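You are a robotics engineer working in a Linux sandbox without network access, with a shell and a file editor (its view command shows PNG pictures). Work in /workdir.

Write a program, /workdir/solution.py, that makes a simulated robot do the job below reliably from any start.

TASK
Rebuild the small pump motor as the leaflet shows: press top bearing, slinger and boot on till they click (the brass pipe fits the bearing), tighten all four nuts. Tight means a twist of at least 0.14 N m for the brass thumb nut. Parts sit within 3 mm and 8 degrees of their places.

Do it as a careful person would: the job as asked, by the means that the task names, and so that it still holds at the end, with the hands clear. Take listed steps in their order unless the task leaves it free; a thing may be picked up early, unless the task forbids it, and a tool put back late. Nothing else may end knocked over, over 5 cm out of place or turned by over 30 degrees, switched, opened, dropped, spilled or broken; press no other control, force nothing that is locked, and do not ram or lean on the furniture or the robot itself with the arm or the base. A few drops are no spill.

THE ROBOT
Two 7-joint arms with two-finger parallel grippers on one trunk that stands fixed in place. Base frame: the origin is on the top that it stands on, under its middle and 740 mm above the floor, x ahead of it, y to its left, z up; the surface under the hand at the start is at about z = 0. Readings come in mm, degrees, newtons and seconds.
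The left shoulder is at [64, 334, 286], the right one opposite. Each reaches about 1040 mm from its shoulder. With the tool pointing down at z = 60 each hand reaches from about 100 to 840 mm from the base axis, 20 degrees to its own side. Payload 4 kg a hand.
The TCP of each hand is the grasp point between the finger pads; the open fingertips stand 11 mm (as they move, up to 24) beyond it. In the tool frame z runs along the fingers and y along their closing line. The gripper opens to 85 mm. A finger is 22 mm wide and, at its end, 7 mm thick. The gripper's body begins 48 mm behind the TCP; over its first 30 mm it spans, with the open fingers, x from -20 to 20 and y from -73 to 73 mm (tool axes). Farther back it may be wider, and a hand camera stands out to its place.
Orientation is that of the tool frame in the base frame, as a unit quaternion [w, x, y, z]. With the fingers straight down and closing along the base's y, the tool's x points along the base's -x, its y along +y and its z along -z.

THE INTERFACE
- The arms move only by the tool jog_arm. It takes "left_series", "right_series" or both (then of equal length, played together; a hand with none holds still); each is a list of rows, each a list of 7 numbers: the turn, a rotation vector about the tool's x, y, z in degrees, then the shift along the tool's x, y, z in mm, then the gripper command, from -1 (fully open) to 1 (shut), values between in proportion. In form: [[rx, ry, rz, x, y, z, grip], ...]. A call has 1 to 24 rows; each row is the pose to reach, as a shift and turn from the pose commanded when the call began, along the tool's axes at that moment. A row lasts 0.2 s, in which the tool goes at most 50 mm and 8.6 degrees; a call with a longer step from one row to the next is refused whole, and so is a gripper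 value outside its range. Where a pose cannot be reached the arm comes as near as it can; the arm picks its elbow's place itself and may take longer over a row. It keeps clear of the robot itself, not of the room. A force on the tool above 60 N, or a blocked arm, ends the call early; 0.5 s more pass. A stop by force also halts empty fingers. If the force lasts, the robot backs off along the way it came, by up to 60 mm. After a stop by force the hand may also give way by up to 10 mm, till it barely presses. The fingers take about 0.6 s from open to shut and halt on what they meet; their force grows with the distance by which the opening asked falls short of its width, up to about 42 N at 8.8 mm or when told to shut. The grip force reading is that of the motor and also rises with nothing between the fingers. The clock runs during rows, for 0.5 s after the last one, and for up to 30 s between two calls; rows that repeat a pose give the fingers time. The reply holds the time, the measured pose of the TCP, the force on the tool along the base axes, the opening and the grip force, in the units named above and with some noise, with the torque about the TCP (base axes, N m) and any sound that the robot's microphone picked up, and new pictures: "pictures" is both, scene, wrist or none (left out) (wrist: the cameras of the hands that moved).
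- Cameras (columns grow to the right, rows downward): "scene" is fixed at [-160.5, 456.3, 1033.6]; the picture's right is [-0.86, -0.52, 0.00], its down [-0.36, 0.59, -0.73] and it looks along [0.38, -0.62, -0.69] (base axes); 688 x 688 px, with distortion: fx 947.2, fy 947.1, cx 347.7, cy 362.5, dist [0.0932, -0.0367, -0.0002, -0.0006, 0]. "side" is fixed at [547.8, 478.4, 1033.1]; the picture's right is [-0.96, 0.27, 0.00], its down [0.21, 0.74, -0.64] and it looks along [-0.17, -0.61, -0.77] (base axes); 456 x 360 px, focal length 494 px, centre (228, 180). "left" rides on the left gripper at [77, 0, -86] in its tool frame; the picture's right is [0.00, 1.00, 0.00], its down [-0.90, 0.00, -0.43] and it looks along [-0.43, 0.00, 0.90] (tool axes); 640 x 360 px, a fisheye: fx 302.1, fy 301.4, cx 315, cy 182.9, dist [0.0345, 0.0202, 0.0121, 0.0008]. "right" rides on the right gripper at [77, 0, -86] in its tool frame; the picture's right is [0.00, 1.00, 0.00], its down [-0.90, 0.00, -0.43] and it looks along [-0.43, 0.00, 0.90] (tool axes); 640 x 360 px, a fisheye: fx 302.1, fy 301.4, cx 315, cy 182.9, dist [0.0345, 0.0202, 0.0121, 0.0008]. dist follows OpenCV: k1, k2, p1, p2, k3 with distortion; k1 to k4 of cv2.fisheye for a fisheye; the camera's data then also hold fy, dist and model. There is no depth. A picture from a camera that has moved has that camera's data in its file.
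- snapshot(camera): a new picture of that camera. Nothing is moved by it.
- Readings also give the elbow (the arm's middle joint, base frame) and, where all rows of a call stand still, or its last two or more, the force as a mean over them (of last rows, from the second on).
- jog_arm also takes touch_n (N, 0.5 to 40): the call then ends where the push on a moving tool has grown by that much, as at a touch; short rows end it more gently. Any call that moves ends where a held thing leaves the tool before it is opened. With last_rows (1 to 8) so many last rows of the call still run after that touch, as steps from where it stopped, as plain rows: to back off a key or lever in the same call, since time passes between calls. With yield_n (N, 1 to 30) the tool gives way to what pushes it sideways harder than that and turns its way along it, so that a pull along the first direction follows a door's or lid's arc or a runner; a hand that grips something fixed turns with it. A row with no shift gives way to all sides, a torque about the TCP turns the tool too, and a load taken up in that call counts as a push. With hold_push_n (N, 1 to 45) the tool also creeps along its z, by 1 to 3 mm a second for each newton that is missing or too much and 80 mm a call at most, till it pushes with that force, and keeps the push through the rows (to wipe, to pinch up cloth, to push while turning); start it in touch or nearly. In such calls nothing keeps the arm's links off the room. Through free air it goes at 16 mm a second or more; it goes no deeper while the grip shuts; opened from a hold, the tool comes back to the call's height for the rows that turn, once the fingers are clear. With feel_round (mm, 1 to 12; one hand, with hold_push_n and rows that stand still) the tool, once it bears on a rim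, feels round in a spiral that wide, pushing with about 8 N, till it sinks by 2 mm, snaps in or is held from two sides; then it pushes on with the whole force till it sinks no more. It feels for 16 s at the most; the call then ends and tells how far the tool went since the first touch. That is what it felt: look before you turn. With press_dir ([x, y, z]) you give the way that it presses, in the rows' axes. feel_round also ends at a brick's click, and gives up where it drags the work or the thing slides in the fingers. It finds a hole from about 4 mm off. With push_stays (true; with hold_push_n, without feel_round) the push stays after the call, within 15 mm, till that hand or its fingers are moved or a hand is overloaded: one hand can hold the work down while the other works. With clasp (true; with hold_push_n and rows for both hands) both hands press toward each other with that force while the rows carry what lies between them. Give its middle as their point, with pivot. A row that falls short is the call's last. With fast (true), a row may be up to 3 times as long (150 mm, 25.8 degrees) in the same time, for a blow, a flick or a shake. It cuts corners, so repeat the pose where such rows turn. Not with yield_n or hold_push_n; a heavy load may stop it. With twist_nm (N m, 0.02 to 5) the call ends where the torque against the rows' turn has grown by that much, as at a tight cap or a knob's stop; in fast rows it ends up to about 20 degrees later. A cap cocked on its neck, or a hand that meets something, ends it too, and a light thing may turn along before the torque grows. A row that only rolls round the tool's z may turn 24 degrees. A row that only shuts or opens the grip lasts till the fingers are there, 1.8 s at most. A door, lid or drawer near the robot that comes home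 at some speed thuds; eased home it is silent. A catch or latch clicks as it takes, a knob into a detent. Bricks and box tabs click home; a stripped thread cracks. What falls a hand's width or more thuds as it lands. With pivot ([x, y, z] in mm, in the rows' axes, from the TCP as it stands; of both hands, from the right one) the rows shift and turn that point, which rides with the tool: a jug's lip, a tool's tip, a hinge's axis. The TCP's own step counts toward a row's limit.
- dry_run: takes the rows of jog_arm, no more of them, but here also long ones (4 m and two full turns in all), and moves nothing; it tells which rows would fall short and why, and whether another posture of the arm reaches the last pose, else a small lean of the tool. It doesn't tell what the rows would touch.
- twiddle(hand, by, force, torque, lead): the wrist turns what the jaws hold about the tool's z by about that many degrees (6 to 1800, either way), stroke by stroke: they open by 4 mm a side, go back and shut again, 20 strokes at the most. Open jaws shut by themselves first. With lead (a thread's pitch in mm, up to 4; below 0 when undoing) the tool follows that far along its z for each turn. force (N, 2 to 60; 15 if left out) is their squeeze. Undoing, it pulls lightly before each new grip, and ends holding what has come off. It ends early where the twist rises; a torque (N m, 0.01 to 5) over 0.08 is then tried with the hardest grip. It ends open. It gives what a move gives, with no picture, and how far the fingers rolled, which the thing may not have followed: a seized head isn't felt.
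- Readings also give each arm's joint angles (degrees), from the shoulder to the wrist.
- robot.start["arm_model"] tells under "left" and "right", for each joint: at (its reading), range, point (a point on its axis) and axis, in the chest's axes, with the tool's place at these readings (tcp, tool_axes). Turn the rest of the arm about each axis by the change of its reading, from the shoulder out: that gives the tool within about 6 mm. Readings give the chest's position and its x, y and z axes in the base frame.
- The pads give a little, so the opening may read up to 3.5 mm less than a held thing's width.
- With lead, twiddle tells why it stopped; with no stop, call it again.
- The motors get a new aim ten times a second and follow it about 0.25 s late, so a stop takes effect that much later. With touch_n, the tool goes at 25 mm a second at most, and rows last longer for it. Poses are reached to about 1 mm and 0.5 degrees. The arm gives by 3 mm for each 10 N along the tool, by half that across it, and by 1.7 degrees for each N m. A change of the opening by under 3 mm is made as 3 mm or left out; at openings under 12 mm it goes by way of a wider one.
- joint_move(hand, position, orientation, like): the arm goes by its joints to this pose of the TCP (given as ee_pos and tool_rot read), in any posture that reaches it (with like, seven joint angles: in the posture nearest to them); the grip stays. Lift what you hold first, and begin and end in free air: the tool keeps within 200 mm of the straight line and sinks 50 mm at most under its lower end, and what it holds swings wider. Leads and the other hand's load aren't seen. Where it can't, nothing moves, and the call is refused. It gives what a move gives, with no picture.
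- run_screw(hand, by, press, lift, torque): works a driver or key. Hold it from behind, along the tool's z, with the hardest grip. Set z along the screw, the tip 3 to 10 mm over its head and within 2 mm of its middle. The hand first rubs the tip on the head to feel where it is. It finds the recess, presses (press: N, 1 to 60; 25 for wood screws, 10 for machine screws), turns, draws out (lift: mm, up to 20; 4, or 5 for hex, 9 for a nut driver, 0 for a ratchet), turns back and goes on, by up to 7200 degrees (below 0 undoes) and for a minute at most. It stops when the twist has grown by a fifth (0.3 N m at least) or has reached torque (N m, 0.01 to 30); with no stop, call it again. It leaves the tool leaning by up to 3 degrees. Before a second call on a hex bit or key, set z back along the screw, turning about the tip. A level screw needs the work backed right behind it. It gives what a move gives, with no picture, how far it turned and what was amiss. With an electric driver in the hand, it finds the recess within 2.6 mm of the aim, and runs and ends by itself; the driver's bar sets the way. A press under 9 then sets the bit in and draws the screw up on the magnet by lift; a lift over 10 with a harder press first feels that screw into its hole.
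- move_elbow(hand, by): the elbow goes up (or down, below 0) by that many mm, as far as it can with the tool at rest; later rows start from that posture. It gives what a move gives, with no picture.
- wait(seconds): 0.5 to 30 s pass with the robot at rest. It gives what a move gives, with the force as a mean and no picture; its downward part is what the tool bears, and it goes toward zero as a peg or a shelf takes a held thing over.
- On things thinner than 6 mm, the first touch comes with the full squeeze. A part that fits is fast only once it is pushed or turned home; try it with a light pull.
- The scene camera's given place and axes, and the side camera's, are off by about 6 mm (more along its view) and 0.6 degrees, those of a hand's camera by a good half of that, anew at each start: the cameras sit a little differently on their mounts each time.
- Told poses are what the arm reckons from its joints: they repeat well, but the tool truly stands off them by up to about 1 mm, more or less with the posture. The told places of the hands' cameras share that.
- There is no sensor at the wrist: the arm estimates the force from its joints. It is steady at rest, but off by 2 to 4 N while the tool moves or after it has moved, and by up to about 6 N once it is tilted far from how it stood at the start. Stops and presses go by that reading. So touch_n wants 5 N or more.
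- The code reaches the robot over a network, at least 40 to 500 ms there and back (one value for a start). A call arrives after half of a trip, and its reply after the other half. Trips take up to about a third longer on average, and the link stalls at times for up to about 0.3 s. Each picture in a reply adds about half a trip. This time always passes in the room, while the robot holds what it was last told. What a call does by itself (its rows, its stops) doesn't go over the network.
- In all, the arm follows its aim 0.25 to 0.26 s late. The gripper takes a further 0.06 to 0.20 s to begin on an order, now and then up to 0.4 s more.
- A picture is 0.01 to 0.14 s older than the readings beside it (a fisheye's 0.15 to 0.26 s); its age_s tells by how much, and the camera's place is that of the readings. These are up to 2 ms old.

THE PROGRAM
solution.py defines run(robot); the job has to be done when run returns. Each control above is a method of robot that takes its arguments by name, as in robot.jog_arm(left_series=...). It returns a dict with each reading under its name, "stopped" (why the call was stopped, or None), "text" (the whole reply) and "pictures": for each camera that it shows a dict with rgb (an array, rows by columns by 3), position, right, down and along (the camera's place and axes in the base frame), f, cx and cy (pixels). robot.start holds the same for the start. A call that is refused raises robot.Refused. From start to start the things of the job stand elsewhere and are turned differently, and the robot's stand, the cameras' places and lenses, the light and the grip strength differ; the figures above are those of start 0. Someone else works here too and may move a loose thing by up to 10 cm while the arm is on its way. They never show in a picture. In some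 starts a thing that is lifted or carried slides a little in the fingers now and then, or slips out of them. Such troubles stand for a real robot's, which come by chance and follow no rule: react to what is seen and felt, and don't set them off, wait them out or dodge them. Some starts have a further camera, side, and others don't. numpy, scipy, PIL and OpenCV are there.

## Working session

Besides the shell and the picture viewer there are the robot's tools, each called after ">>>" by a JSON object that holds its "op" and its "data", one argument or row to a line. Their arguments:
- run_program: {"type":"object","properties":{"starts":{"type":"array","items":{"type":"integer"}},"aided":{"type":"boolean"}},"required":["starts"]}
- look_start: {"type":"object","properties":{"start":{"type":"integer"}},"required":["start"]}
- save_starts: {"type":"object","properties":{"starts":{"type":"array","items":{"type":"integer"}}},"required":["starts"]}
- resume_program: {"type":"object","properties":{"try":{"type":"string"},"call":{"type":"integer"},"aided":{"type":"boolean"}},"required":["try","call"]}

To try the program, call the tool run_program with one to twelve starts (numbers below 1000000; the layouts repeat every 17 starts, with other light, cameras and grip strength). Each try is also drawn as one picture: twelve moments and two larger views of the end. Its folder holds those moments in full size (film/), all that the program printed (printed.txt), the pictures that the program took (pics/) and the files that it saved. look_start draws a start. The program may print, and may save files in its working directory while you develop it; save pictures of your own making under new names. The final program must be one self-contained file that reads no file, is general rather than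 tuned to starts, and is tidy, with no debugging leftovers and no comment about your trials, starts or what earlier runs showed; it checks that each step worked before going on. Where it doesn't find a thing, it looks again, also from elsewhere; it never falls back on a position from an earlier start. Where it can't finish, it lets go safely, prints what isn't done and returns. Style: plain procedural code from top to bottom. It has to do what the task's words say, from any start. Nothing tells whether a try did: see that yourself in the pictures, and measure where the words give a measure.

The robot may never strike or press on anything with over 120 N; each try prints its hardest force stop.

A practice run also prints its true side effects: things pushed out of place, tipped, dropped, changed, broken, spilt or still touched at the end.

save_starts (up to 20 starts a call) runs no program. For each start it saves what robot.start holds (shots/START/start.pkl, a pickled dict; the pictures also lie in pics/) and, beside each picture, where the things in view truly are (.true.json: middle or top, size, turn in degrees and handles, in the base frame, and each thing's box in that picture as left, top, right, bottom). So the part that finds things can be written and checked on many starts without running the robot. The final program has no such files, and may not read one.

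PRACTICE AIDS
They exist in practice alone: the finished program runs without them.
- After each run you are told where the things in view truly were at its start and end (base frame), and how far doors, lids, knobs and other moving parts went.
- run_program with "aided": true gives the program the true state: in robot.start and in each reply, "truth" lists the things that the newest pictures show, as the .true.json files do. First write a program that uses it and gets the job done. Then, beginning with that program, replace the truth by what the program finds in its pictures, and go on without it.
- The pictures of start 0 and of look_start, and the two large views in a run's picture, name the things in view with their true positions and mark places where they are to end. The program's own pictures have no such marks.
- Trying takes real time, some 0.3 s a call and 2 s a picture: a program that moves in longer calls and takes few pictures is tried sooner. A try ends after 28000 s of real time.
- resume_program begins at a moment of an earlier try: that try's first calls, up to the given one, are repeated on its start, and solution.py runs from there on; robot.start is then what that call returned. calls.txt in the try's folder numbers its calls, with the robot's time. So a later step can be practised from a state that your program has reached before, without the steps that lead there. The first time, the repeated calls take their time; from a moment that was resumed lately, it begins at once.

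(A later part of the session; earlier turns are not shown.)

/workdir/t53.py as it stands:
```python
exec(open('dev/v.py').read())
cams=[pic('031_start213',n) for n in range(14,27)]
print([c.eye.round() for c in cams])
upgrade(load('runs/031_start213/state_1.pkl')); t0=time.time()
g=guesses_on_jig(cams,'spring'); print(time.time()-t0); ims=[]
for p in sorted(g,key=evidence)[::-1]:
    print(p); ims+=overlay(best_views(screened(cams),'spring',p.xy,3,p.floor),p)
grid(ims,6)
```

```bash
cd /workdir; for s in 1 4 10 14; do echo "--- $s"; grep "INJECT\|TROUBLE\|GIVEN\|=== step\|study\|rake" runs/033_start$s/log.txt | sed 's/np.float64//g' | cut -c1-200; done
```

```text
--- 1
[23 60/111] === step 0 after call 23 clear the room round the jig
[23 60/118] === step 1 after call 23 fit the wave spring
[40 105/181] === step 2 after call 40 fit the bottom bearing
[83 188/323] === step 3 after call 83 fit the stator
[119 271/459] === step 4 after call 119 fit the rotor
[128 294/485] INJECT rotor at [  91. -342.] z 199 t 0.1 fitted 3
[128 294/485] TROUBLE injected drop of the rotor 
[147 367/616] study rotor [ 468.1 -567.7] 0 2 [([468.6, -567.7], 0, 0, 0, (0.51), (3.63)), ([468.6, -563.8], 56, 72, 0, (0.08), (0.36)), ([450.2, -547.9], 117, 124, 0, (0.05), (0.24))]
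[164 425/683] === step 5 after call 164 fit the fan
[179 457/746] === step 6 after call 179 fit the sleeve
[214 528/867] === step 7 after call 214 fit the top bearing
[230 554/920] === step 8 after call 230 set the pipe on the top bearing
[247 584/977] === step 9 after call 247 press the top bearing on
[255 600/1030] === step 10 after call 255 put the pipe back
[268 621/1069] === step 11 after call 268 fit the end bell
[294 680/1169] INJECT bell at [ 86. 127.] z 219 t 0.18 fitted 7
[294 680/1169] TROUBLE injected drop of the bell 
[316 743/1280] study bell [ 462.6 -112.3] 0 3 [([462.1, -112.3], 0, 0, 0, (0.56), (3.81)), ([454.3, -104.5], 180, 0, 0, (0.15), (0.86)), ([459.8, -109.6], 150, 315, 0, (0.14), (0.72))]
[332 785/1346] === step 12 after call 332 fit spacer 1
[366 841/1441] === step 13 after call 366 fit spacer 2
[404 929/1590] === step 14 after call 404 fit spacer 3
[422 960/1644] === step 15 after call 422 fit spacer 4
[450 1010/1722] INJECT spacer at [-104.   96.] z 200 t 0.19 fitted 11
[450 1010/1722] TROUBLE injected drop of the spacer 
[476 1078/1834] study spacer [ 282.8 -157.1] 0 3 [([282.2, -158.2], 0, 0, 0, (0.92), (4.42)), ([283.8, -158.2], 90, 160, 0, (0.44), (1.97)), ([283.8, -158.2], 90, 340, 0, (0.44), (1.97))]
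[493 1113/1890] === step 16 after call 493 run on nut 1
[502 1138/1927] INJECT nut at [84. -1.] z 161 t 0.54 fitted 12
[502 1138/1927] TROUBLE injected drop of the nut 
[527 1227/2063] study nut [ 490.7 -216.3] 0 3 [([491.0, -216.8], 0, 0, 0, (0.96), (4.48)), ([490.2, -216.3], 150, 342, 0, (0.58), (3.15)), ([490.7, -215.8], 154, 312, 0, (0.59), (3.13))]
[545 1262/2114] === step 17 after call 545 run on nut 2
[555 1279/2139] INJECT nut at [ 80. -95.] z 165 t 0.31 fitted 13
[555 1279/2139] TROUBLE injected drop of the nut 
[580 1352/2252] study nut [ 519.3 -249.7] 0 3 [([519.3, -249.5], 180, 0, 0, (0.63), (3.61)), ([519.3, -249.0], 0, 0, 0, (0.54), (2.35)), ([519.0, -249.8], 12, 86, 0, (0.45), (1.73))]
[605 1428/2362] study nut [ 274.5 -616.7] 0 3 [([275.2, -620.9], 90, 183, 0, (0.61), (3.32)), ([271.8, -621.4], 90, 4, 0, (0.46), (2.44)), ([274.5, -622.7], 32, 108, 0, (0.47), (1.93))]
[633 1504/2458] study nut [ 454.5 -376.7] 0 3 [([455.2, -376.0], 0, 0, 0, (0.87), (4.01)), ([454.5, -376.0], 154, 20, 0, (0.58), (3.19)), ([454.5, -376.0], 154, 348, 0, (0.57), (3.1))]
[651 1543/2507] === step 18 after call 651 run on nut 3
[685 1597/2585] === step 19 after call 685 run on nut 4
[695 1617/2612] INJECT nut at [ -72. -228.] z 143 t 0.12 fitted 15
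[695 1617/2612] TROUBLE injected drop of the nut 
[720 1698/2736] study nut [ 297.3 -415.7] 0 3 [([297.3, -415.7], 180, 0, 0, (0.81), (5.0)), ([297.8, -415.2], 0, 0, 0, (0.47), (2.09)), ([298.8, -409.8], 90, 264, 0, (0.35), (1.73))]
[746 1779/2869] study nut [ 184.5 -601.7] 0 3 [([183.7, -601.5], 90, 188, 0, (0.68), (4.1)), ([179.8, -602.0], 90, 6, 0, (0.57), (3.2)), ([183.7, -603.3], 90, 141, 0, (0.32), (1.75))]
[775 1861/2990] study nut [ 454.5 -406.7] 0 3 [([454.5, -406.0], 0, 0, 0, (0.93), (4.35)), ([453.4, -405.7], 154, 346, 0, (0.58), (3.21)), ([453.4, -406.0], 154, 18, 0, (0.58), (3.19))]
[794 1895/3043] === step 20 after call 794 tighten the nuts
[794 1895/3043] === step 21 after call 794 fit the slinger
[805 1914/3072] INJECT slinger at [-13. -42.] z 208 t 0.75 fitted 16
[805 1914/3072] TROUBLE injected drop of the slinger 
[823 1983/3190] study slinger [ 368. -721.] 0.0 1 [([374.1, -716.7], 51, 270, 0, (0.3), (0.46)), ([381.4, -719.0], 127, 90, 0, (0.23), (0.27)), ([375.7, -713.1], 154, 70, 0, (0.11), (0.17))]
[825 1989/3202] study slinger [ 408.9 -721. ] 0.0 1 [([420.2, -716.6], 51, 270, 0, (0.31), (0.46)), ([415.4, -719.0], 127, 90, 0, (0.22), (0.27)), ([412.8, -710.4], 150, 92, 0, (0.13), (0.18))]
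[836 2016/3244] study slinger [ 283.1 -355.5] 0.0 3 [([273.2, -349.5], 90, 279, 0, (0.21), (0.57)), ([281.9, -353.8], 90, 204, 0, (0.21), (0.53)), ([272.6, -369.5], 90, 117, 0, (0.2), (0.52))]
[856 2093/3365] study slinger [ 368. -721.] 0.0 2 [([370.6, -719.3], 65, 270, 0, (0.28), (0.5)), ([362.9, -721.5], 113, 82, 0, (0.17), (0.27)), ([374.4, -721.0], 118, 93, 0, (0.14), (0.23))]
[862 2111/3388] study slinger [ 408.9 -721. ] 0.0 2 [([398.5, -720.3], 71, 272, 0, (0.23), (0.38)), ([399.0, -720.5], 118, 87, 0, (0.14), (0.23)), ([405.8, -721.0], 90, 80, 0, (0.11), (0.21))]
[872 2167/3453] study slinger [ 342.9 -166.6] 0.0 3 [([335.9, -178.6], 124, 270, 0, (0.17), (0.63)), ([337.7, -175.6], 90, 94, 0, (0.13), (0.57)), ([337.9, -176.4], 100, 108, 0, (0.11), (0.39))]
[879 2222/3564] study slinger [ 371.  -263.2] 110.0 3 [([371.8, -263.2], 0, 0, 109, (0.59), (2.77)), ([371.5, -263.2], 180, 0, 109, (0.39), (1.72)), ([371.2, -260.8], 163, 96, 108, (0.42), (1.68))]
[879 2222/3573] TROUBLE the hand has no room to take the slinger 
[895 2281/3652] TROUBLE the hand has no room to take the slinger 
[895 2281/3652] GIVEN UP slinger
[896 2292/3660] === step 22 after call 896 press the slinger on
[896 2292/3660] === step 23 after call 896 fit the capacitor
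--- 4
[23 59/108] === step 0 after call 23 clear the room round the jig
[23 59/111] === step 1 after call 23 fit the wave spring
[34 89/149] INJECT spring at [-90.  37.] z 165 t 0.01 fitted 0
[34 89/149] TROUBLE injected drop of the spring 
[60 157/251] study spring [ 293.2 -195.2] 0 3 [([292.3, -195.7], 0, 0, 0, (0.78), (4.95))]
[94 219/359] === step 2 after call 94 fit the bottom bearing
[168 343/553] === step 3 after call 168 fit the stator
[180 380/600] INJECT stator at [-36. -56.] z 228 t 0.84 fitted 2
[180 380/600] TROUBLE injected drop of the stator 
[205 459/758] study stator [ 346.1 -277.4] 0.0 3 [([344.0, -280.6], 26, 230, 0, (0.18), (0.9)), ([344.0, -280.6], 154, 50, 0, (0.16), (0.79)), ([342.6, -278.4], 158, 41, 0, (0.17), (0.78))]
[215 522/860] study boot [ 410.6 -321. ] 0 3 [([407.5, -321.5], 0, 0, 0, (0.54), (2.74)), ([408.2, -321.5], 180, 0, 0, (0.45), (2.12)), ([408.0, -322.3], 170, 264, 0, (0.35), (1.38))]
[240 627/1080] study stator [ 343.8 -275.5] 0.0 3 [([346.3, -278.1], 24, 248, 0, (0.18), (0.92)), ([343.3, -270.8], 156, 75, 0, (0.16), (0.79)), ([344.3, -276.5], 152, 89, 0, (0.14), (0.64))]
[252 681/1303] study stator [ 348.9 -277.3] 9.75 3 [([345.4, -279.3], 23, 240, 8, (0.28), (1.75)), ([342.9, -283.3], 150, 59, 10, (0.2), (1.14)), ([332.5, -295.7], 180, 0, 15, (0.13), (0.88))]
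[260 727/1387] study stator [ 342.3 -284.7] 20.12 3 [([338.7, -283.1], 156, 35, 20, (0.21), (1.13)), ([374.5, -286.7], 90, 5, 23, (0.18), (1.12)), ([343.3, -285.2], 30, 202, 23, (0.2), (1.09))]
[271 778/1481] study stator [ 342.1 -285.4] 24.12 3 [([343.1, -282.9], 153, 64, 20, (0.21), (1.24)), ([342.1, -284.4], 24, 243, 24, (0.21), (1.16)), ([343.6, -281.0], 0, 0, 20, (0.14), (1.03))]
[293 859/1615] study stator [500.5 -61.2] 0 3 [([502.0, -62.2], 0, 0, 0, (0.47), (3.61)), ([502.5, -62.2], 180, 0, 0, (0.39), (2.67)), ([501.0, -61.2], 90, 59, 0, (0.16), (0.75))]
[314 945/1722] === step 4 after call 314 fit the rotor
[330 976/1773] === step 5 after call 330 fit the fan
[361 1035/1879] === step 6 after call 361 fit the sleeve
[388 1105/1987] INJECT sleeve at [4. 5.] z 241 t 0.97 fitted 5
[388 1105/1987] TROUBLE injected drop of the sleeve 
[414 1174/2092] study sleeve [ 456.8 -425.7] 0 3 [([458.0, -424.5], 0, 0, 0, (0.31), (1.25)), ([461.2, -431.7], 90, 320, 0, (0.31), (1.21)), ([461.2, -431.7], 90, 140, 0, (0.31), (1.21))]
[420 1190/2113] study sleeve [ 279.9 -723.1] 0.0 2 [([268.1, -720.8], 67, 278, 0, (0.24), (0.31)), ([277.5, -723.6], 90, 78, 0, (0.12), (0.2)), ([282.9, -723.7], 90, -3, 0, (0.08), (0.16))]
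[427 1204/2131] TROUBLE the fingers missed the sleeve 
[454 1279/2236] study sleeve [ 454.6 -426.5] 0.0 3 [([455.8, -426.5], 0, 0, 0, (0.31), (1.26)), ([463.2, -427.8], 90, 138, 0, (0.3), (1.17)), ([463.2, -427.8], 90, 318, 0, (0.3), (1.17))]
[460 1296/2258] study sleeve [ 287.7 -723.5] 0.0 2 [([298.0, -721.0], 64, 266, 0, (0.16), (0.23)), ([286.5, -723.5], 90, 86, 0, (0.12), (0.21)), ([290.0, -724.1], 90, -3, 0, (0.08), (0.16))]
[467 1310/2277] TROUBLE the fingers missed the sleeve 
[494 1382/2375] study sleeve [ 453.1 -427.6] 0.0 3 [([453.6, -427.8], 14, 261, 0, (0.32), (1.2)), ([454.4, -433.2], 90, 24, 0, (0.29), (1.16)), ([454.4, -433.2], 90, 204, 0, (0.29), (1.16))]
[499 1401/2397] study sleeve [ 422.  -594.1] 0.0 2 [([424.0, -594.2], 17, 171, 0, (0.25), (0.51)), ([424.5, -596.6], 90, 195, 0, (0.16), (0.37)), ([424.5, -596.6], 90, 15, 0, (0.16), (0.37))]
[505 1416/2416] study sleeve [ 276.  -723.7] 0.0 2 [([265.9, -721.3], 67, 278, 0, (0.24), (0.33)), ([266.2, -723.2], 90, 80, 0, (0.12), (0.2)), ([267.2, -724.2], 90, -3, 0, (0.08), (0.15))]
[526 1466/2483] TROUBLE the sleeve is no longer where it was 
[554 1540/2582] study sleeve [ 452.4 -429. ] 0.0 3 [([453.6, -429.6], 62, 111, 0, (0.38), (1.39)), ([453.0, -429.6], 30, 344, 0, (0.38), (1.38)), ([454.3, -430.8], 53, 321, 0, (0.38), (1.33))]
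[557 1548/2591] study sleeve [ 280.1 -723.5] 0.0 1 [([281.9, -719.6], 55, 270, 0, (0.29), (0.34)), ([283.2, -721.5], 67, 20, 0, (0.11), (0.15)), ([283.2, -723.5], 90, 84, 0, (0.11), (0.14))]
[559 1551/2596] study sleeve [ 279.7 -723.3] 0.0 1 [([272.2, -719.5], 55, 270, 0, (0.29), (0.34)), ([283.9, -721.6], 67, 15, 0, (0.11), (0.14)), ([287.7, -723.3], 90, 86, 0, (0.11), (0.14))]
[567 1571/2618] TROUBLE the fingers missed the sleeve 
[567 1571/2618] GIVEN UP sleeve
[569 1576/2623] === step 7 after call 569 fit the top bearing
[579 1596/2646] INJECT bearing at [  89. -184.] z 174 t 0.16 fitted 6
[579 1596/2646] TROUBLE injected drop of the bearing 
[603 1657/2741] study bearing [ 460.  -400.6] 0 3 [([460.5, -400.1], 0, 0, 0, (0.81), (5.65)), ([460.0, -402.1], 90, 234, 0, (0.31), (1.57)), ([460.0, -402.1], 90, 54, 0, (0.31), (1.53))]
[620 1692/2805] === step 8 after call 620 set the pipe on the top bearing
[637 1720/2855] === step 9 after call 637 press the top bearing on
[645 1735/2908] === step 10 after call 645 put the pipe back
[658 1754/2941] === step 11 after call 658 fit the end bell
[667 1770/2969] INJECT bell at [ 1. -1.] z 223 t 1 fitted 7
[667 1770/2969] TROUBLE injected drop of the bell 
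[702 1896/3279] study bell [ 377.  -236.2] 123.2 3 [([379.8, -240.5], 152, 52, 126, (0.18), (0.95)), ([380.0, -240.0], 0, 0, 123, (0.11), (0.75)), ([384.8, -225.6], 30, 238, 123, (0.08), (0.43))]
[708 1927/3326] study bell [ 374.8 -240.9] 130.68 3 [([376.3, -242.9], 150, 78, 130, (0.21), (1.17)), ([376.1, -241.1], 0, 0, 126, (0.15), (0.91)), ([382.4, -215.0], 23, 244, 130, (0.09), (0.49))]
[710 1949/3348] TROUBLE the bell was not found 
[710 1949/3348] GIVEN UP bell
--- 10
[23 55/105] === step 0 after call 23 clear the room round the jig
[23 55/110] === step 1 after call 23 fit the wave spring
[40 95/168] === step 2 after call 40 fit the bottom bearing
[44 100/178] TROUBLE the bearing is no longer where it was 
[69 178/308] study bearing [ 509.3 -170.9] 0 3 [([509.3, -171.4], 0, 0, 0, (0.81), (5.88)), ([511.7, -170.4], 90, 92, 0, (0.22), (1.11)), ([511.7, -170.5], 90, 272, 0, (0.22), (1.1))]
[88 220/375] INJECT bearing at [  8. -20.] z 205 t 0.94 fitted 1
[88 220/375] TROUBLE injected drop of the bearing 
[110 284/479] study bearing [261.2  -9. ] 0.0 3 [([262.7, -11.9], 90, 274, 0, (0.16), (0.64)), ([262.7, -11.9], 90, 94, 0, (0.16), (0.64)), ([256.8, -8.0], 42, 0, 0, (0.18), (0.64))]
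[116 302/500] study bearing [  82.3 -553.5] 0.0 2 [([91.6, -542.7], 53, 26, 0, (0.26), (0.52)), ([100.5, -549.7], 90, 56, 0, (0.2), (0.5)), ([100.5, -549.7], 90, 236, 0, (0.2), (0.5))]
[123 322/525] study bearing [ 388.3 -714.9] 0.0 2 [([399.0, -722.7], 90, 273, 0, (0.14), (0.41)), ([399.0, -722.7], 90, 93, 0, (0.14), (0.41)), ([398.1, -719.2], 37, 254, 0, (0.06), (0.15))]
[142 369/598] TROUBLE the bearing is no longer where it was 
[166 453/750] study bearing [261.7  -8.6] 0.0 3 [([261.7, -12.0], 90, 274, 0, (0.16), (0.62)), ([257.4, -8.1], 30, 342, 0, (0.17), (0.62)), ([256.8, -7.1], 30, 18, 0, (0.17), (0.62))]
[170 467/768] study bearing [ 374.  -719.8] 0.0 1 [([368.2, -714.9], 53, 270, 0, (0.32), (0.66)), ([366.7, -721.7], 90, 268, 0, (0.09), (0.17)), ([389.2, -722.2], 90, 90, 0, (0.09), (0.17))]
[181 493/807] study bearing [ 416.6 -384.6] 0.0 3 [([417.5, -387.0], 90, 344, 0, (0.13), (0.3)), ([417.5, -387.0], 90, 164, 0, (0.13), (0.3)), ([418.1, -402.8], 90, 28, 0, (0.11), (0.24))]
[202 578/947] study bearing [ 374.  -719.8] 0.0 2 [([352.4, -719.8], 67, 262, 0, (0.19), (0.42)), ([370.7, -722.7], 90, 87, 0, (0.14), (0.39)), ([381.9, -722.2], 32, 246, 0, (0.05), (0.13))]
[209 596/972] study bearing [ 478.6 -356.3] 0.0 2 [([459.9, -350.0], 62, 267, 0, (0.25), (0.37)), ([483.0, -372.0], 90, 216, 0, (0.09), (0.19)), ([483.0, -372.0], 90, 36, 0, (0.09), (0.19))]
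[221 645/1064] study bearing [ 384.3 -243.8] 28.25 3 [([384.3, -243.3], 0, 0, 28, (0.82), (6.01)), ([384.3, -243.9], 60, 16, 23, (0.4), (2.17)), ([383.2, -244.9], 51, 60, 24, (0.41), (2.17))]
[247 694/1145] === step 3 after call 247 fit the stator
[267 737/1217] === step 4 after call 267 fit the rotor
[283 771/1269] === step 5 after call 283 fit the fan
[297 812/1348] === step 6 after call 297 fit the sleeve
[323 852/1417] INJECT sleeve at [ 4. 11.] z 235 t 0.93 fitted 5
[323 852/1417] TROUBLE injected drop of the sleeve 
[343 906/1509] study sleeve [470.7  42.7] 0 2 [([470.7, 43.3], 0, 0, 0, (0.85), (3.56)), ([469.4, 43.2], 90, 14, 0, (0.57), (2.29)), ([469.4, 43.2], 90, 194, 0, (0.57), (2.29))]
[375 978/1626] === step 7 after call 375 fit the top bearing
[384 991/1647] INJECT bearing at [50. 24.] z 175 t 0.62 fitted 6
[384 991/1647] TROUBLE injected drop of the bearing 
[403 1043/1732] study bearing [ 375.5 -720.3] 0.0 1 [([380.0, -714.9], 53, 270, 0, (0.38), (0.69)), ([388.3, -722.2], 90, 90, 0, (0.09), (0.18)), ([388.3, -722.2], 90, 270, 0, (0.09), (0.17))]
[413 1065/1768] study bearing [ 368.6 -164.6] 0.0 3 [([378.4, -163.6], 90, 276, 0, (0.15), (0.45)), ([378.4, -163.6], 90, 96, 0, (0.15), (0.44)), ([377.9, -167.0], 65, 117, 0, (0.17), (0.44))]
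[435 1150/1908] study bearing [ 373.  -149.9] 0.0 3 [([381.3, -162.7], 90, 90, 0, (0.14), (0.43)), ([381.3, -162.7], 90, 270, 0, (0.14), (0.43)), ([367.6, -151.8], 60, 334, 0, (0.16), (0.36))]
[443 1183/1950] study bearing [ 375.5 -720.3] 0.0 2 [([380.5, -722.7], 90, 84, 0, (0.19), (0.48)), ([380.5, -722.7], 90, 264, 0, (0.19), (0.48)), ([362.8, -714.4], 58, 273, 0, (0.18), (0.35))]
[451 1213/1992] study bearing [ 157.6 -396.6] 0.0 3 [([161.0, -390.8], 90, 321, 0, (0.18), (0.6)), ([161.0, -390.8], 90, 141, 0, (0.18), (0.6)), ([161.0, -401.5], 90, 38, 0, (0.12), (0.44))]
[460 1269/2098] study bearing [ 403.3 -220.3] 98.0 3 [([403.3, -220.3], 0, 0, 98, (0.57), (3.6)), ([403.7, -219.4], 56, 216, 94, (0.43), (2.21)), ([403.3, -220.4], 90, 50, 97, (0.28), (1.69))]
[481 1315/2179] === step 8 after call 481 set the pipe on the top bearing
[490 1329/2198] INJECT pipe at [   3. -142.] z 167 t 0.34 fitted 7
[490 1329/2198] TROUBLE injected drop of the pipe 
[515 1413/2343] study pipe [ 429.3 -344.7] 0.0 3 [([429.3, -345.2], 90, 59, 0, (0.53), (3.04)), ([430.3, -344.2], 90, 234, 0, (0.32), (1.73)), ([442.6, -343.3], 116, 88, 0, (0.19), (0.74))]
[540 1476/2425] study pipe [ 394.3 -422.3] 0 3 [([392.2, -419.7], 90, 43, 0, (0.67), (4.27)), ([392.8, -418.6], 90, 227, 0, (0.34), (1.89)), ([392.2, -409.2], 125, 23, 0, (0.28), (1.33))]
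[565 1547/2526] study pipe [ 454.3 -422.3] 0 3 [([453.2, -424.4], 0, 0, 0, (0.89), (5.77)), ([453.2, -424.9], 180, 0, 0, (0.44), (2.08)), ([457.1, -419.0], 162, 225, 0, (0.21), (0.87))]
[584 1589/2581] === step 9 after call 584 press the top bearing on
[593 1606/2631] === step 10 after call 593 put the pipe back
[607 1625/2660] === step 11 after call 607 fit the end bell
[623 1664/2738] === step 12 after call 623 fit spacer 1
[627 1673/2749] TROUBLE the spacer is no longer where it was 
[655 1747/2856] study spacer [ 370.6 -319.6] 0 3 [([370.6, -320.2], 0, 0, 0, (0.71), (3.29)), ([372.2, -319.6], 90, 180, 0, (0.3), (1.26)), ([372.2, -319.6], 90, 0, 0, (0.3), (1.26))]
[691 1799/2947] === step 13 after call 691 fit spacer 2
[708 1826/2992] === step 14 after call 708 fit spacer 3
[718 1844/3018] INJECT spacer at [-63.  18.] z 209 t 0.76 fitted 10
[718 1844/3018] TROUBLE injected drop of the spacer 
[736 1898/3105] study spacer [ 394.2 -722.6] 0.0 1 [([385.2, -719.3], 53, 272, 0, (0.49), (1.06)), ([386.1, -721.5], 37, 106, 0, (0.16), (0.35)), ([385.6, -722.0], 67, 154, 0, (0.16), (0.34))]
[746 1919/3139] study spacer [ 346.8 -306.4] 0 3 [([339.3, -312.3], 64, 162, 0, (0.22), (0.36)), ([346.2, -300.5], 90, 214, 0, (0.16), (0.35)), ([346.2, -300.5], 90, 34, 0, (0.16), (0.35))]
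[756 1943/3177] study spacer [ 451.2 -237.4] 0.0 3 [([444.7, -240.6], 56, 176, 0, (0.11), (0.25)), ([450.1, -240.1], 90, 195, 0, (0.07), (0.15)), ([450.1, -240.1], 90, 15, 0, (0.07), (0.15))]
[777 2007/3280] study spacer [ 394.2 -722.6] 0.0 2 [([403.3, -721.5], 71, 270, 0, (0.37), (1.0)), ([388.3, -723.1], 90, 99, 0, (0.19), (0.58)), ([402.2, -724.2], 90, 184, 0, (0.13), (0.45))]
[777 2007/3285] TROUBLE the hand has no room to take the spacer 
[792 2044/3339] TROUBLE the hand has no room to take the spacer 
[792 2044/3339] GIVEN UP spacer
[793 2051/3345] === step 15 after call 793 fit spacer 4
[793 2051/3348] TROUBLE the hand has no room to take the spacer 
[808 2084/3400] TROUBLE the hand has no room to take the spacer 
[808 2084/3400] GIVEN UP spacer
[809 2092/3407] === step 16 after call 809 run on nut 1
[845 2171/3517] === step 17 after call 845 run on nut 2
[872 2212/3580] INJECT nut at [ 15. -66.] z 210 t 0.68 fitted 13
[872 2212/3580] TROUBLE injected drop of the nut 
[894 2269/3672] study nut [ 392.3 -289.4] 0.0 2 [([393.4, -290.0], 14, 75, 0, (0.37), (0.83)), ([387.9, -289.7], 69, 6, 0, (0.34), (0.7)), ([391.5, -289.4], 90, 10, 0, (0.25), (0.68))]
[894 2269/3676] rake nut [ 393.4 -290. ] [ 397.6 -308.2   30.6   70.   -30. ] 50 [ 60.1 -21.9   0.    0.    0. ]
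[913 2315/3736] study nut [ 450.5 -310.8] 0 3 [([446.6, -306.8], 90, 270, 0, (0.68), (3.77)), ([446.6, -310.5], 90, 90, 0, (0.51), (2.76)), ([446.6, -309.5], 23, 93, 0, (0.36), (1.47))]
[941 2378/3835] study nut [499.3 -32.3] 0 3 [([498.8, -34.2], 0, 0, 0, (0.9), (4.22)), ([499.0, -33.9], 159, 291, 0, (0.6), (3.19)), ([498.2, -34.7], 154, 16, 0, (0.57), (3.18))]
--- 14
[19 53/94] === step 0 after call 19 clear the room round the jig
[19 53/102] === step 1 after call 19 fit the wave spring
[30 85/146] INJECT spring at [-188. -322.] z 134 t 0.11 fitted 0
[30 85/146] TROUBLE injected drop of the spring 
[52 139/230] study spring [ 146.6 -598.6] 0 3 [([146.6, -598.6], 0, 0, 0, (0.7), (4.53))]
[69 174/288] === step 2 after call 69 fit the bottom bearing
[93 243/398] TROUBLE the bearing slipped out of the fingers 
[114 311/495] study bearing [ 311.8 -458.8] 0 3 [([311.4, -459.3], 0, 0, 0, (0.75), (5.15)), ([312.3, -460.3], 90, 96, 0, (0.37), (2.02)), ([311.8, -460.3], 90, 276, 0, (0.37), (1.99))]
[131 348/546] TROUBLE the bearing slipped out of the fingers 
[150 422/815] study rotor [ 405.  -144.4] 0 3 [([404.0, -144.9], 0, 0, 0, (0.37), (2.93)), ([343.5, -186.1], 57, 46, 0, (0.08), (0.14)), ([378.2, -216.8], 82, 59, 0, (0.05), (0.11))]
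[161 473/889] study bearing [ 389.1 -109.1] 0.0 3 [([393.5, -124.4], 90, 111, 0, (0.07), (0.09)), ([393.5, -124.4], 90, 291, 0, (0.07), (0.09)), ([399.4, -123.9], 73, 273, 0, (0.05), (0.07))]
[182 573/1043] study bearing [ 493.3 -435.6] 0.0 2 [([488.9, -431.7], 67, 2, 0, (0.31), (0.69)), ([492.8, -436.1], 90, 182, 0, (0.14), (0.38)), ([496.2, -445.9], 90, 141, 0, (0.13), (0.29))]
[191 634/1146] study bearing [ 297.2 -273.4] 25.12 3 [([309.3, -276.8], 48, 156, 26, (0.25), (0.7)), ([310.4, -277.8], 90, 354, 28, (0.16), (0.5)), ([310.4, -277.8], 90, 174, 28, (0.16), (0.5))]
[203 669/1194] study bearing [ 327.1 -244.9] 29.5 3 [([312.3, -247.3], 90, 118, 23, (0.17), (0.53)), ([312.3, -247.3], 90, 298, 23, (0.17), (0.53)), ([342.3, -247.3], 64, 242, 27, (0.18), (0.48))]
[214 708/1247] study bearing [ 329.6 -202.1] 32.0 3 [([327.7, -202.6], 0, 0, 32, (0.18), (0.55)), ([342.4, -211.5], 90, 300, 36, (0.19), (0.55)), ([342.4, -211.5], 90, 120, 36, (0.19), (0.55))]
[214 708/1253] TROUBLE the hand has no room to take the bearing 
[234 799/1554] study rotor [ 404.5 -144.9] 0 3 [([404.0, -144.9], 0, 0, 0, (0.36), (2.87)), ([343.5, -186.6], 57, 47, 0, (0.07), (0.12)), ([381.2, -214.3], 82, 86, 0, (0.06), (0.12))]
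[234 799/1559] TROUBLE the hand has no room to take the bearing 
[234 799/1559] GIVEN UP bearing
[235 830/1584] === step 3 after call 235 fit the stator
[253 880/1658] === step 4 after call 253 fit the rotor
[255 885/1665] TROUBLE the rotor is no longer where it was 
[274 959/1925] study rotor [ 404.5 -144.9] 0 3 [([404.0, -144.9], 0, 0, 0, (0.38), (2.99)), ([373.2, -220.8], 83, 66, 0, (0.06), (0.14)), ([344.0, -185.6], 57, 46, 0, (0.08), (0.14))]
[277 995/1959] TROUBLE the rotor is no longer where it was 
[296 1068/2215] study rotor [ 405.  -145.4] 0 3 [([404.0, -144.9], 0, 0, 0, (0.37), (2.92)), ([349.4, -190.5], 54, 22, 0, (0.06), (0.14)), ([403.0, -122.6], 117, 93, 0, (0.05), (0.11))]
[299 1105/2244] TROUBLE the rotor is no longer where it was 
[318 1179/2473] study rotor [ 404.5 -144.9] 0 3 [([404.0, -144.9], 0, 0, 0, (0.37), (2.95)), ([372.7, -221.3], 82, 66, 0, (0.06), (0.14)), ([346.5, -194.5], 68, 19, 0, (0.07), (0.14))]
[324 1224/2543] study rotor [ 404.5 -144.9] 0 3 [([404.0, -144.4], 0, 0, 0, (0.37), (2.95)), ([349.4, -183.1], 122, 123, 0, (0.1), (0.18)), ([408.9, -143.0], 60, 60, 0, (0.05), (0.13))]
[326 1259/2573] TROUBLE the rotor is no longer where it was 
[345 1332/2793] study rotor [ 404.5 -145.4] 0 3 [([404.0, -144.9], 0, 0, 0, (0.37), (2.96)), ([349.5, -190.0], 54, 22, 0, (0.07), (0.15)), ([371.2, -220.8], 82, 66, 0, (0.06), (0.14))]
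[351 1374/2858] study rotor [ 404.5 -145.4] 0 3 [([404.5, -144.4], 0, 0, 0, (0.35), (2.86)), ([372.2, -221.3], 83, 66, 0, (0.06), (0.15)), ([411.0, -142.5], 58, 58, 0, (0.04), (0.12))]
[353 1402/2886] TROUBLE the rotor is no longer where it was 
[353 1402/2886] GIVEN UP rotor
```

```bash
cd /workdir; cat dev/t40.py; echo; cat dev/t53.py; grep -c . runs/033_start*/log.txt; grep -n "search" runs/033_start10/log.txt | sed 's/np.float64//g' | cut -c1-420
```

```text
import re,glob,os,pickle,numpy as np
out=[]
for d in sorted(glob.glob('runs/0[23]*')):
    if not os.path.exists(d+'/log.txt'): continue
    pics=[];seen=[]
    for l in open(d+'/log.txt'):
        m=re.search(r'picture (\d+)',l)
        if m: pics.append(int(m[1]))
        m=re.search(r'\] study (\w+) \[\s*([-\d.]+)\s+([-\d.]+)\s*\] (\d) (.*)',l)
        if m and int(m[4]):
            kind,xy,n=m[1],np.array([float(m[2]),float(m[3])]),int(m[4])
            if sum(k==kind and np.linalg.norm(xy-o)<10 for k,o in seen)>=1: continue
            if not os.path.exists(d+'/p%03d.pkl'%pics[-1]): continue
            seen.append((kind,xy)); res=re.sub('np.float64','',m[5])
            out.append((d[5:],kind,xy,pics[-n:],res[:60]))
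pickle.dump(out,open('dev/studies.pkl','wb'))
for i,o in enumerate(out): print(i,*o)

runs/033_start1/log.txt:1772
runs/033_start10/log.txt:1809
runs/033_start14/log.txt:709
runs/033_start4/log.txt:1380
116:[60 136/255] search [('bea', [509.0, -171.0], 0, 0, (0.63), (1.01)), ('bea', [84.0, -555.0], 90, 0, (0.08), (0.35)), ('bea', [377.0, -720.0], 69, 0, (0.07), (0.26)), ('bea', [458.0, -228.0], 78, 0, (0.01), (0.15)), ('bea', [-38.0, -204.0], 44, 0, (0.03), (0.14))]
201:[103 249/440] search [('bea', [261.0, -9.0], 41, 0, (0.28), (0.56)), ('bea', [82.0, -554.0], 90, 0, (0.08), (0.35)), ('bea', [388.0, -715.0], 53, 0, (0.06), (0.24)), ('bea', [-38.0, -205.0], 44, 0, (0.03), (0.13)), ('bea', [18.0, -292.0], 90, 0, (0.02), (0.12))]
309:[159 407/694] search [('bea', [262.0, -9.0], 37, 0, (0.26), (0.54)), ('bea', [374.0, -720.0], 69, 0, (0.07), (0.25)), ('bea', [417.0, -385.0], 90, 0, (0.04), (0.2)), ('bea', [479.0, -374.0], 90, 0, (0.04), (0.18)), ('bea', [416.0, -407.0], 90, 0, (0.03), (0.15)), ('bea', [82.0, -553.0], 67, 0, (0.01), (0.05))]
378:[195 536/900] search [('bea', [374.0, -720.0], 69, 0, (0.07), (0.25)), ('bea', [479.0, -356.0], 90, 0, (0.05), (0.22)), ('bea', [393.0, -446.0], 90, 0, (0.04), (0.17)), ('bea', [32.0, -287.0], 90, 0, (0.02), (0.11)), ('bea', [78.0, -548.0], 90, 0, (0.0), (0.02))]
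403:[209 596/1001] search [('bea', [384.0, -244.0], 0, 28, (0.55), (0.9)), ('bea', [383.0, -241.0], 47, 18, (0.48), (0.81)), ('bea', [380.0, -151.0], 0, 32, (0.07), (0.26)), ('bea', [409.0, -283.0], 90, 124, (0.04), (0.13))]
661:[338 881/1479] search [('sle', [471.0, 43.0], 0, 0, (0.35), (0.66)), ('sle', [430.0, -561.0], 90, 0, (0.08), (0.24)), ('sle', [387.0, -704.0], 90, 0, (0.06), (0.22)), ('sle', [441.0, -204.0], 90, 0, (0.03), (0.14))]
788:[400 1021/1707] search [('bea', [376.0, -720.0], 69, 0, (0.07), (0.24)), ('bea', [369.0, -165.0], 67, 0, (0.06), (0.21))]
841:[427 1096/1843] search [('bea', [373.0, -150.0], 37, 0, (0.09), (0.28)), ('bea', [376.0, -720.0], 69, 0, (0.07), (0.24)), ('bea', [158.0, -397.0], 90, 0, (0.06), (0.22)), ('bea', [28.0, -289.0], 90, 0, (0.02), (0.11))]
885:[451 1213/2037] search [('bea', [403.0, -220.0], 0, 98, (0.5), (0.84)), ('bea', [404.0, -227.0], 0, 109, (0.21), (0.42)), ('bea', [380.0, -151.0], 0, 32, (0.07), (0.26)), ('bea', [390.0, -248.0], 90, 142, (0.08), (0.24))]
992:[506 1360/2281] search [('pip', [429.0, -345.0], 90, 0, (0.26), (0.52)), ('pip', [343.0, -306.0], 150, 0, (0.16), (0.35)), ('pip', [157.0, -410.0], 34, 0, (0.09), (0.23)), ('pip', [392.0, -724.0], 90, 0, (0.04), (0.14))]
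1235:[644 1705/2807] search [('spa', [371.0, -320.0], 0, 0, (0.53), (0.84)), ('spa', [374.0, -720.0], 53, 0, (0.14), (0.29)), ('spa', [359.0, -151.0], 0, 0, (0.05), (0.15)), ('spa', [453.0, -217.0], 90, 0, (0.03), (0.1)), ('spa', [372.0, -339.0], 58, 0, (0.02), (0.09))]
1407:[733 1873/3079] search [('spa', [394.0, -723.0], 67, 0, (0.15), (0.3)), ('spa', [347.0, -306.0], 60, 0, (0.07), (0.22)), ('spa', [451.0, -237.0], 80, 0, (0.07), (0.21)), ('spa', [357.0, -148.0], 90, 0, (0.05), (0.15))]
1477:[770 1977/3243] search [('spa', [394.0, -723.0], 67, 0, (0.15), (0.3)), ('spa', [366.0, -157.0], 78, 0, (0.08), (0.22)), ('spa', [453.0, -211.0], 78, 0, (0.06), (0.18)), ('spa', [12.0, -271.0], 90, 0, (0.02), (0.08))]
1704:[887 2240/3638] search [('nut', [392.0, -289.0], 55, 0, (0.19), (0.42)), ('nut', [378.0, -720.0], 65, 0, (0.05), (0.22)), ('nut', [452.0, -230.0], 100, 0, (0.04), (0.21)), ('nut', [154.0, -397.0], 90, 0, (0.05), (0.16))]cat: dev/t53.py: No such file or directory
```

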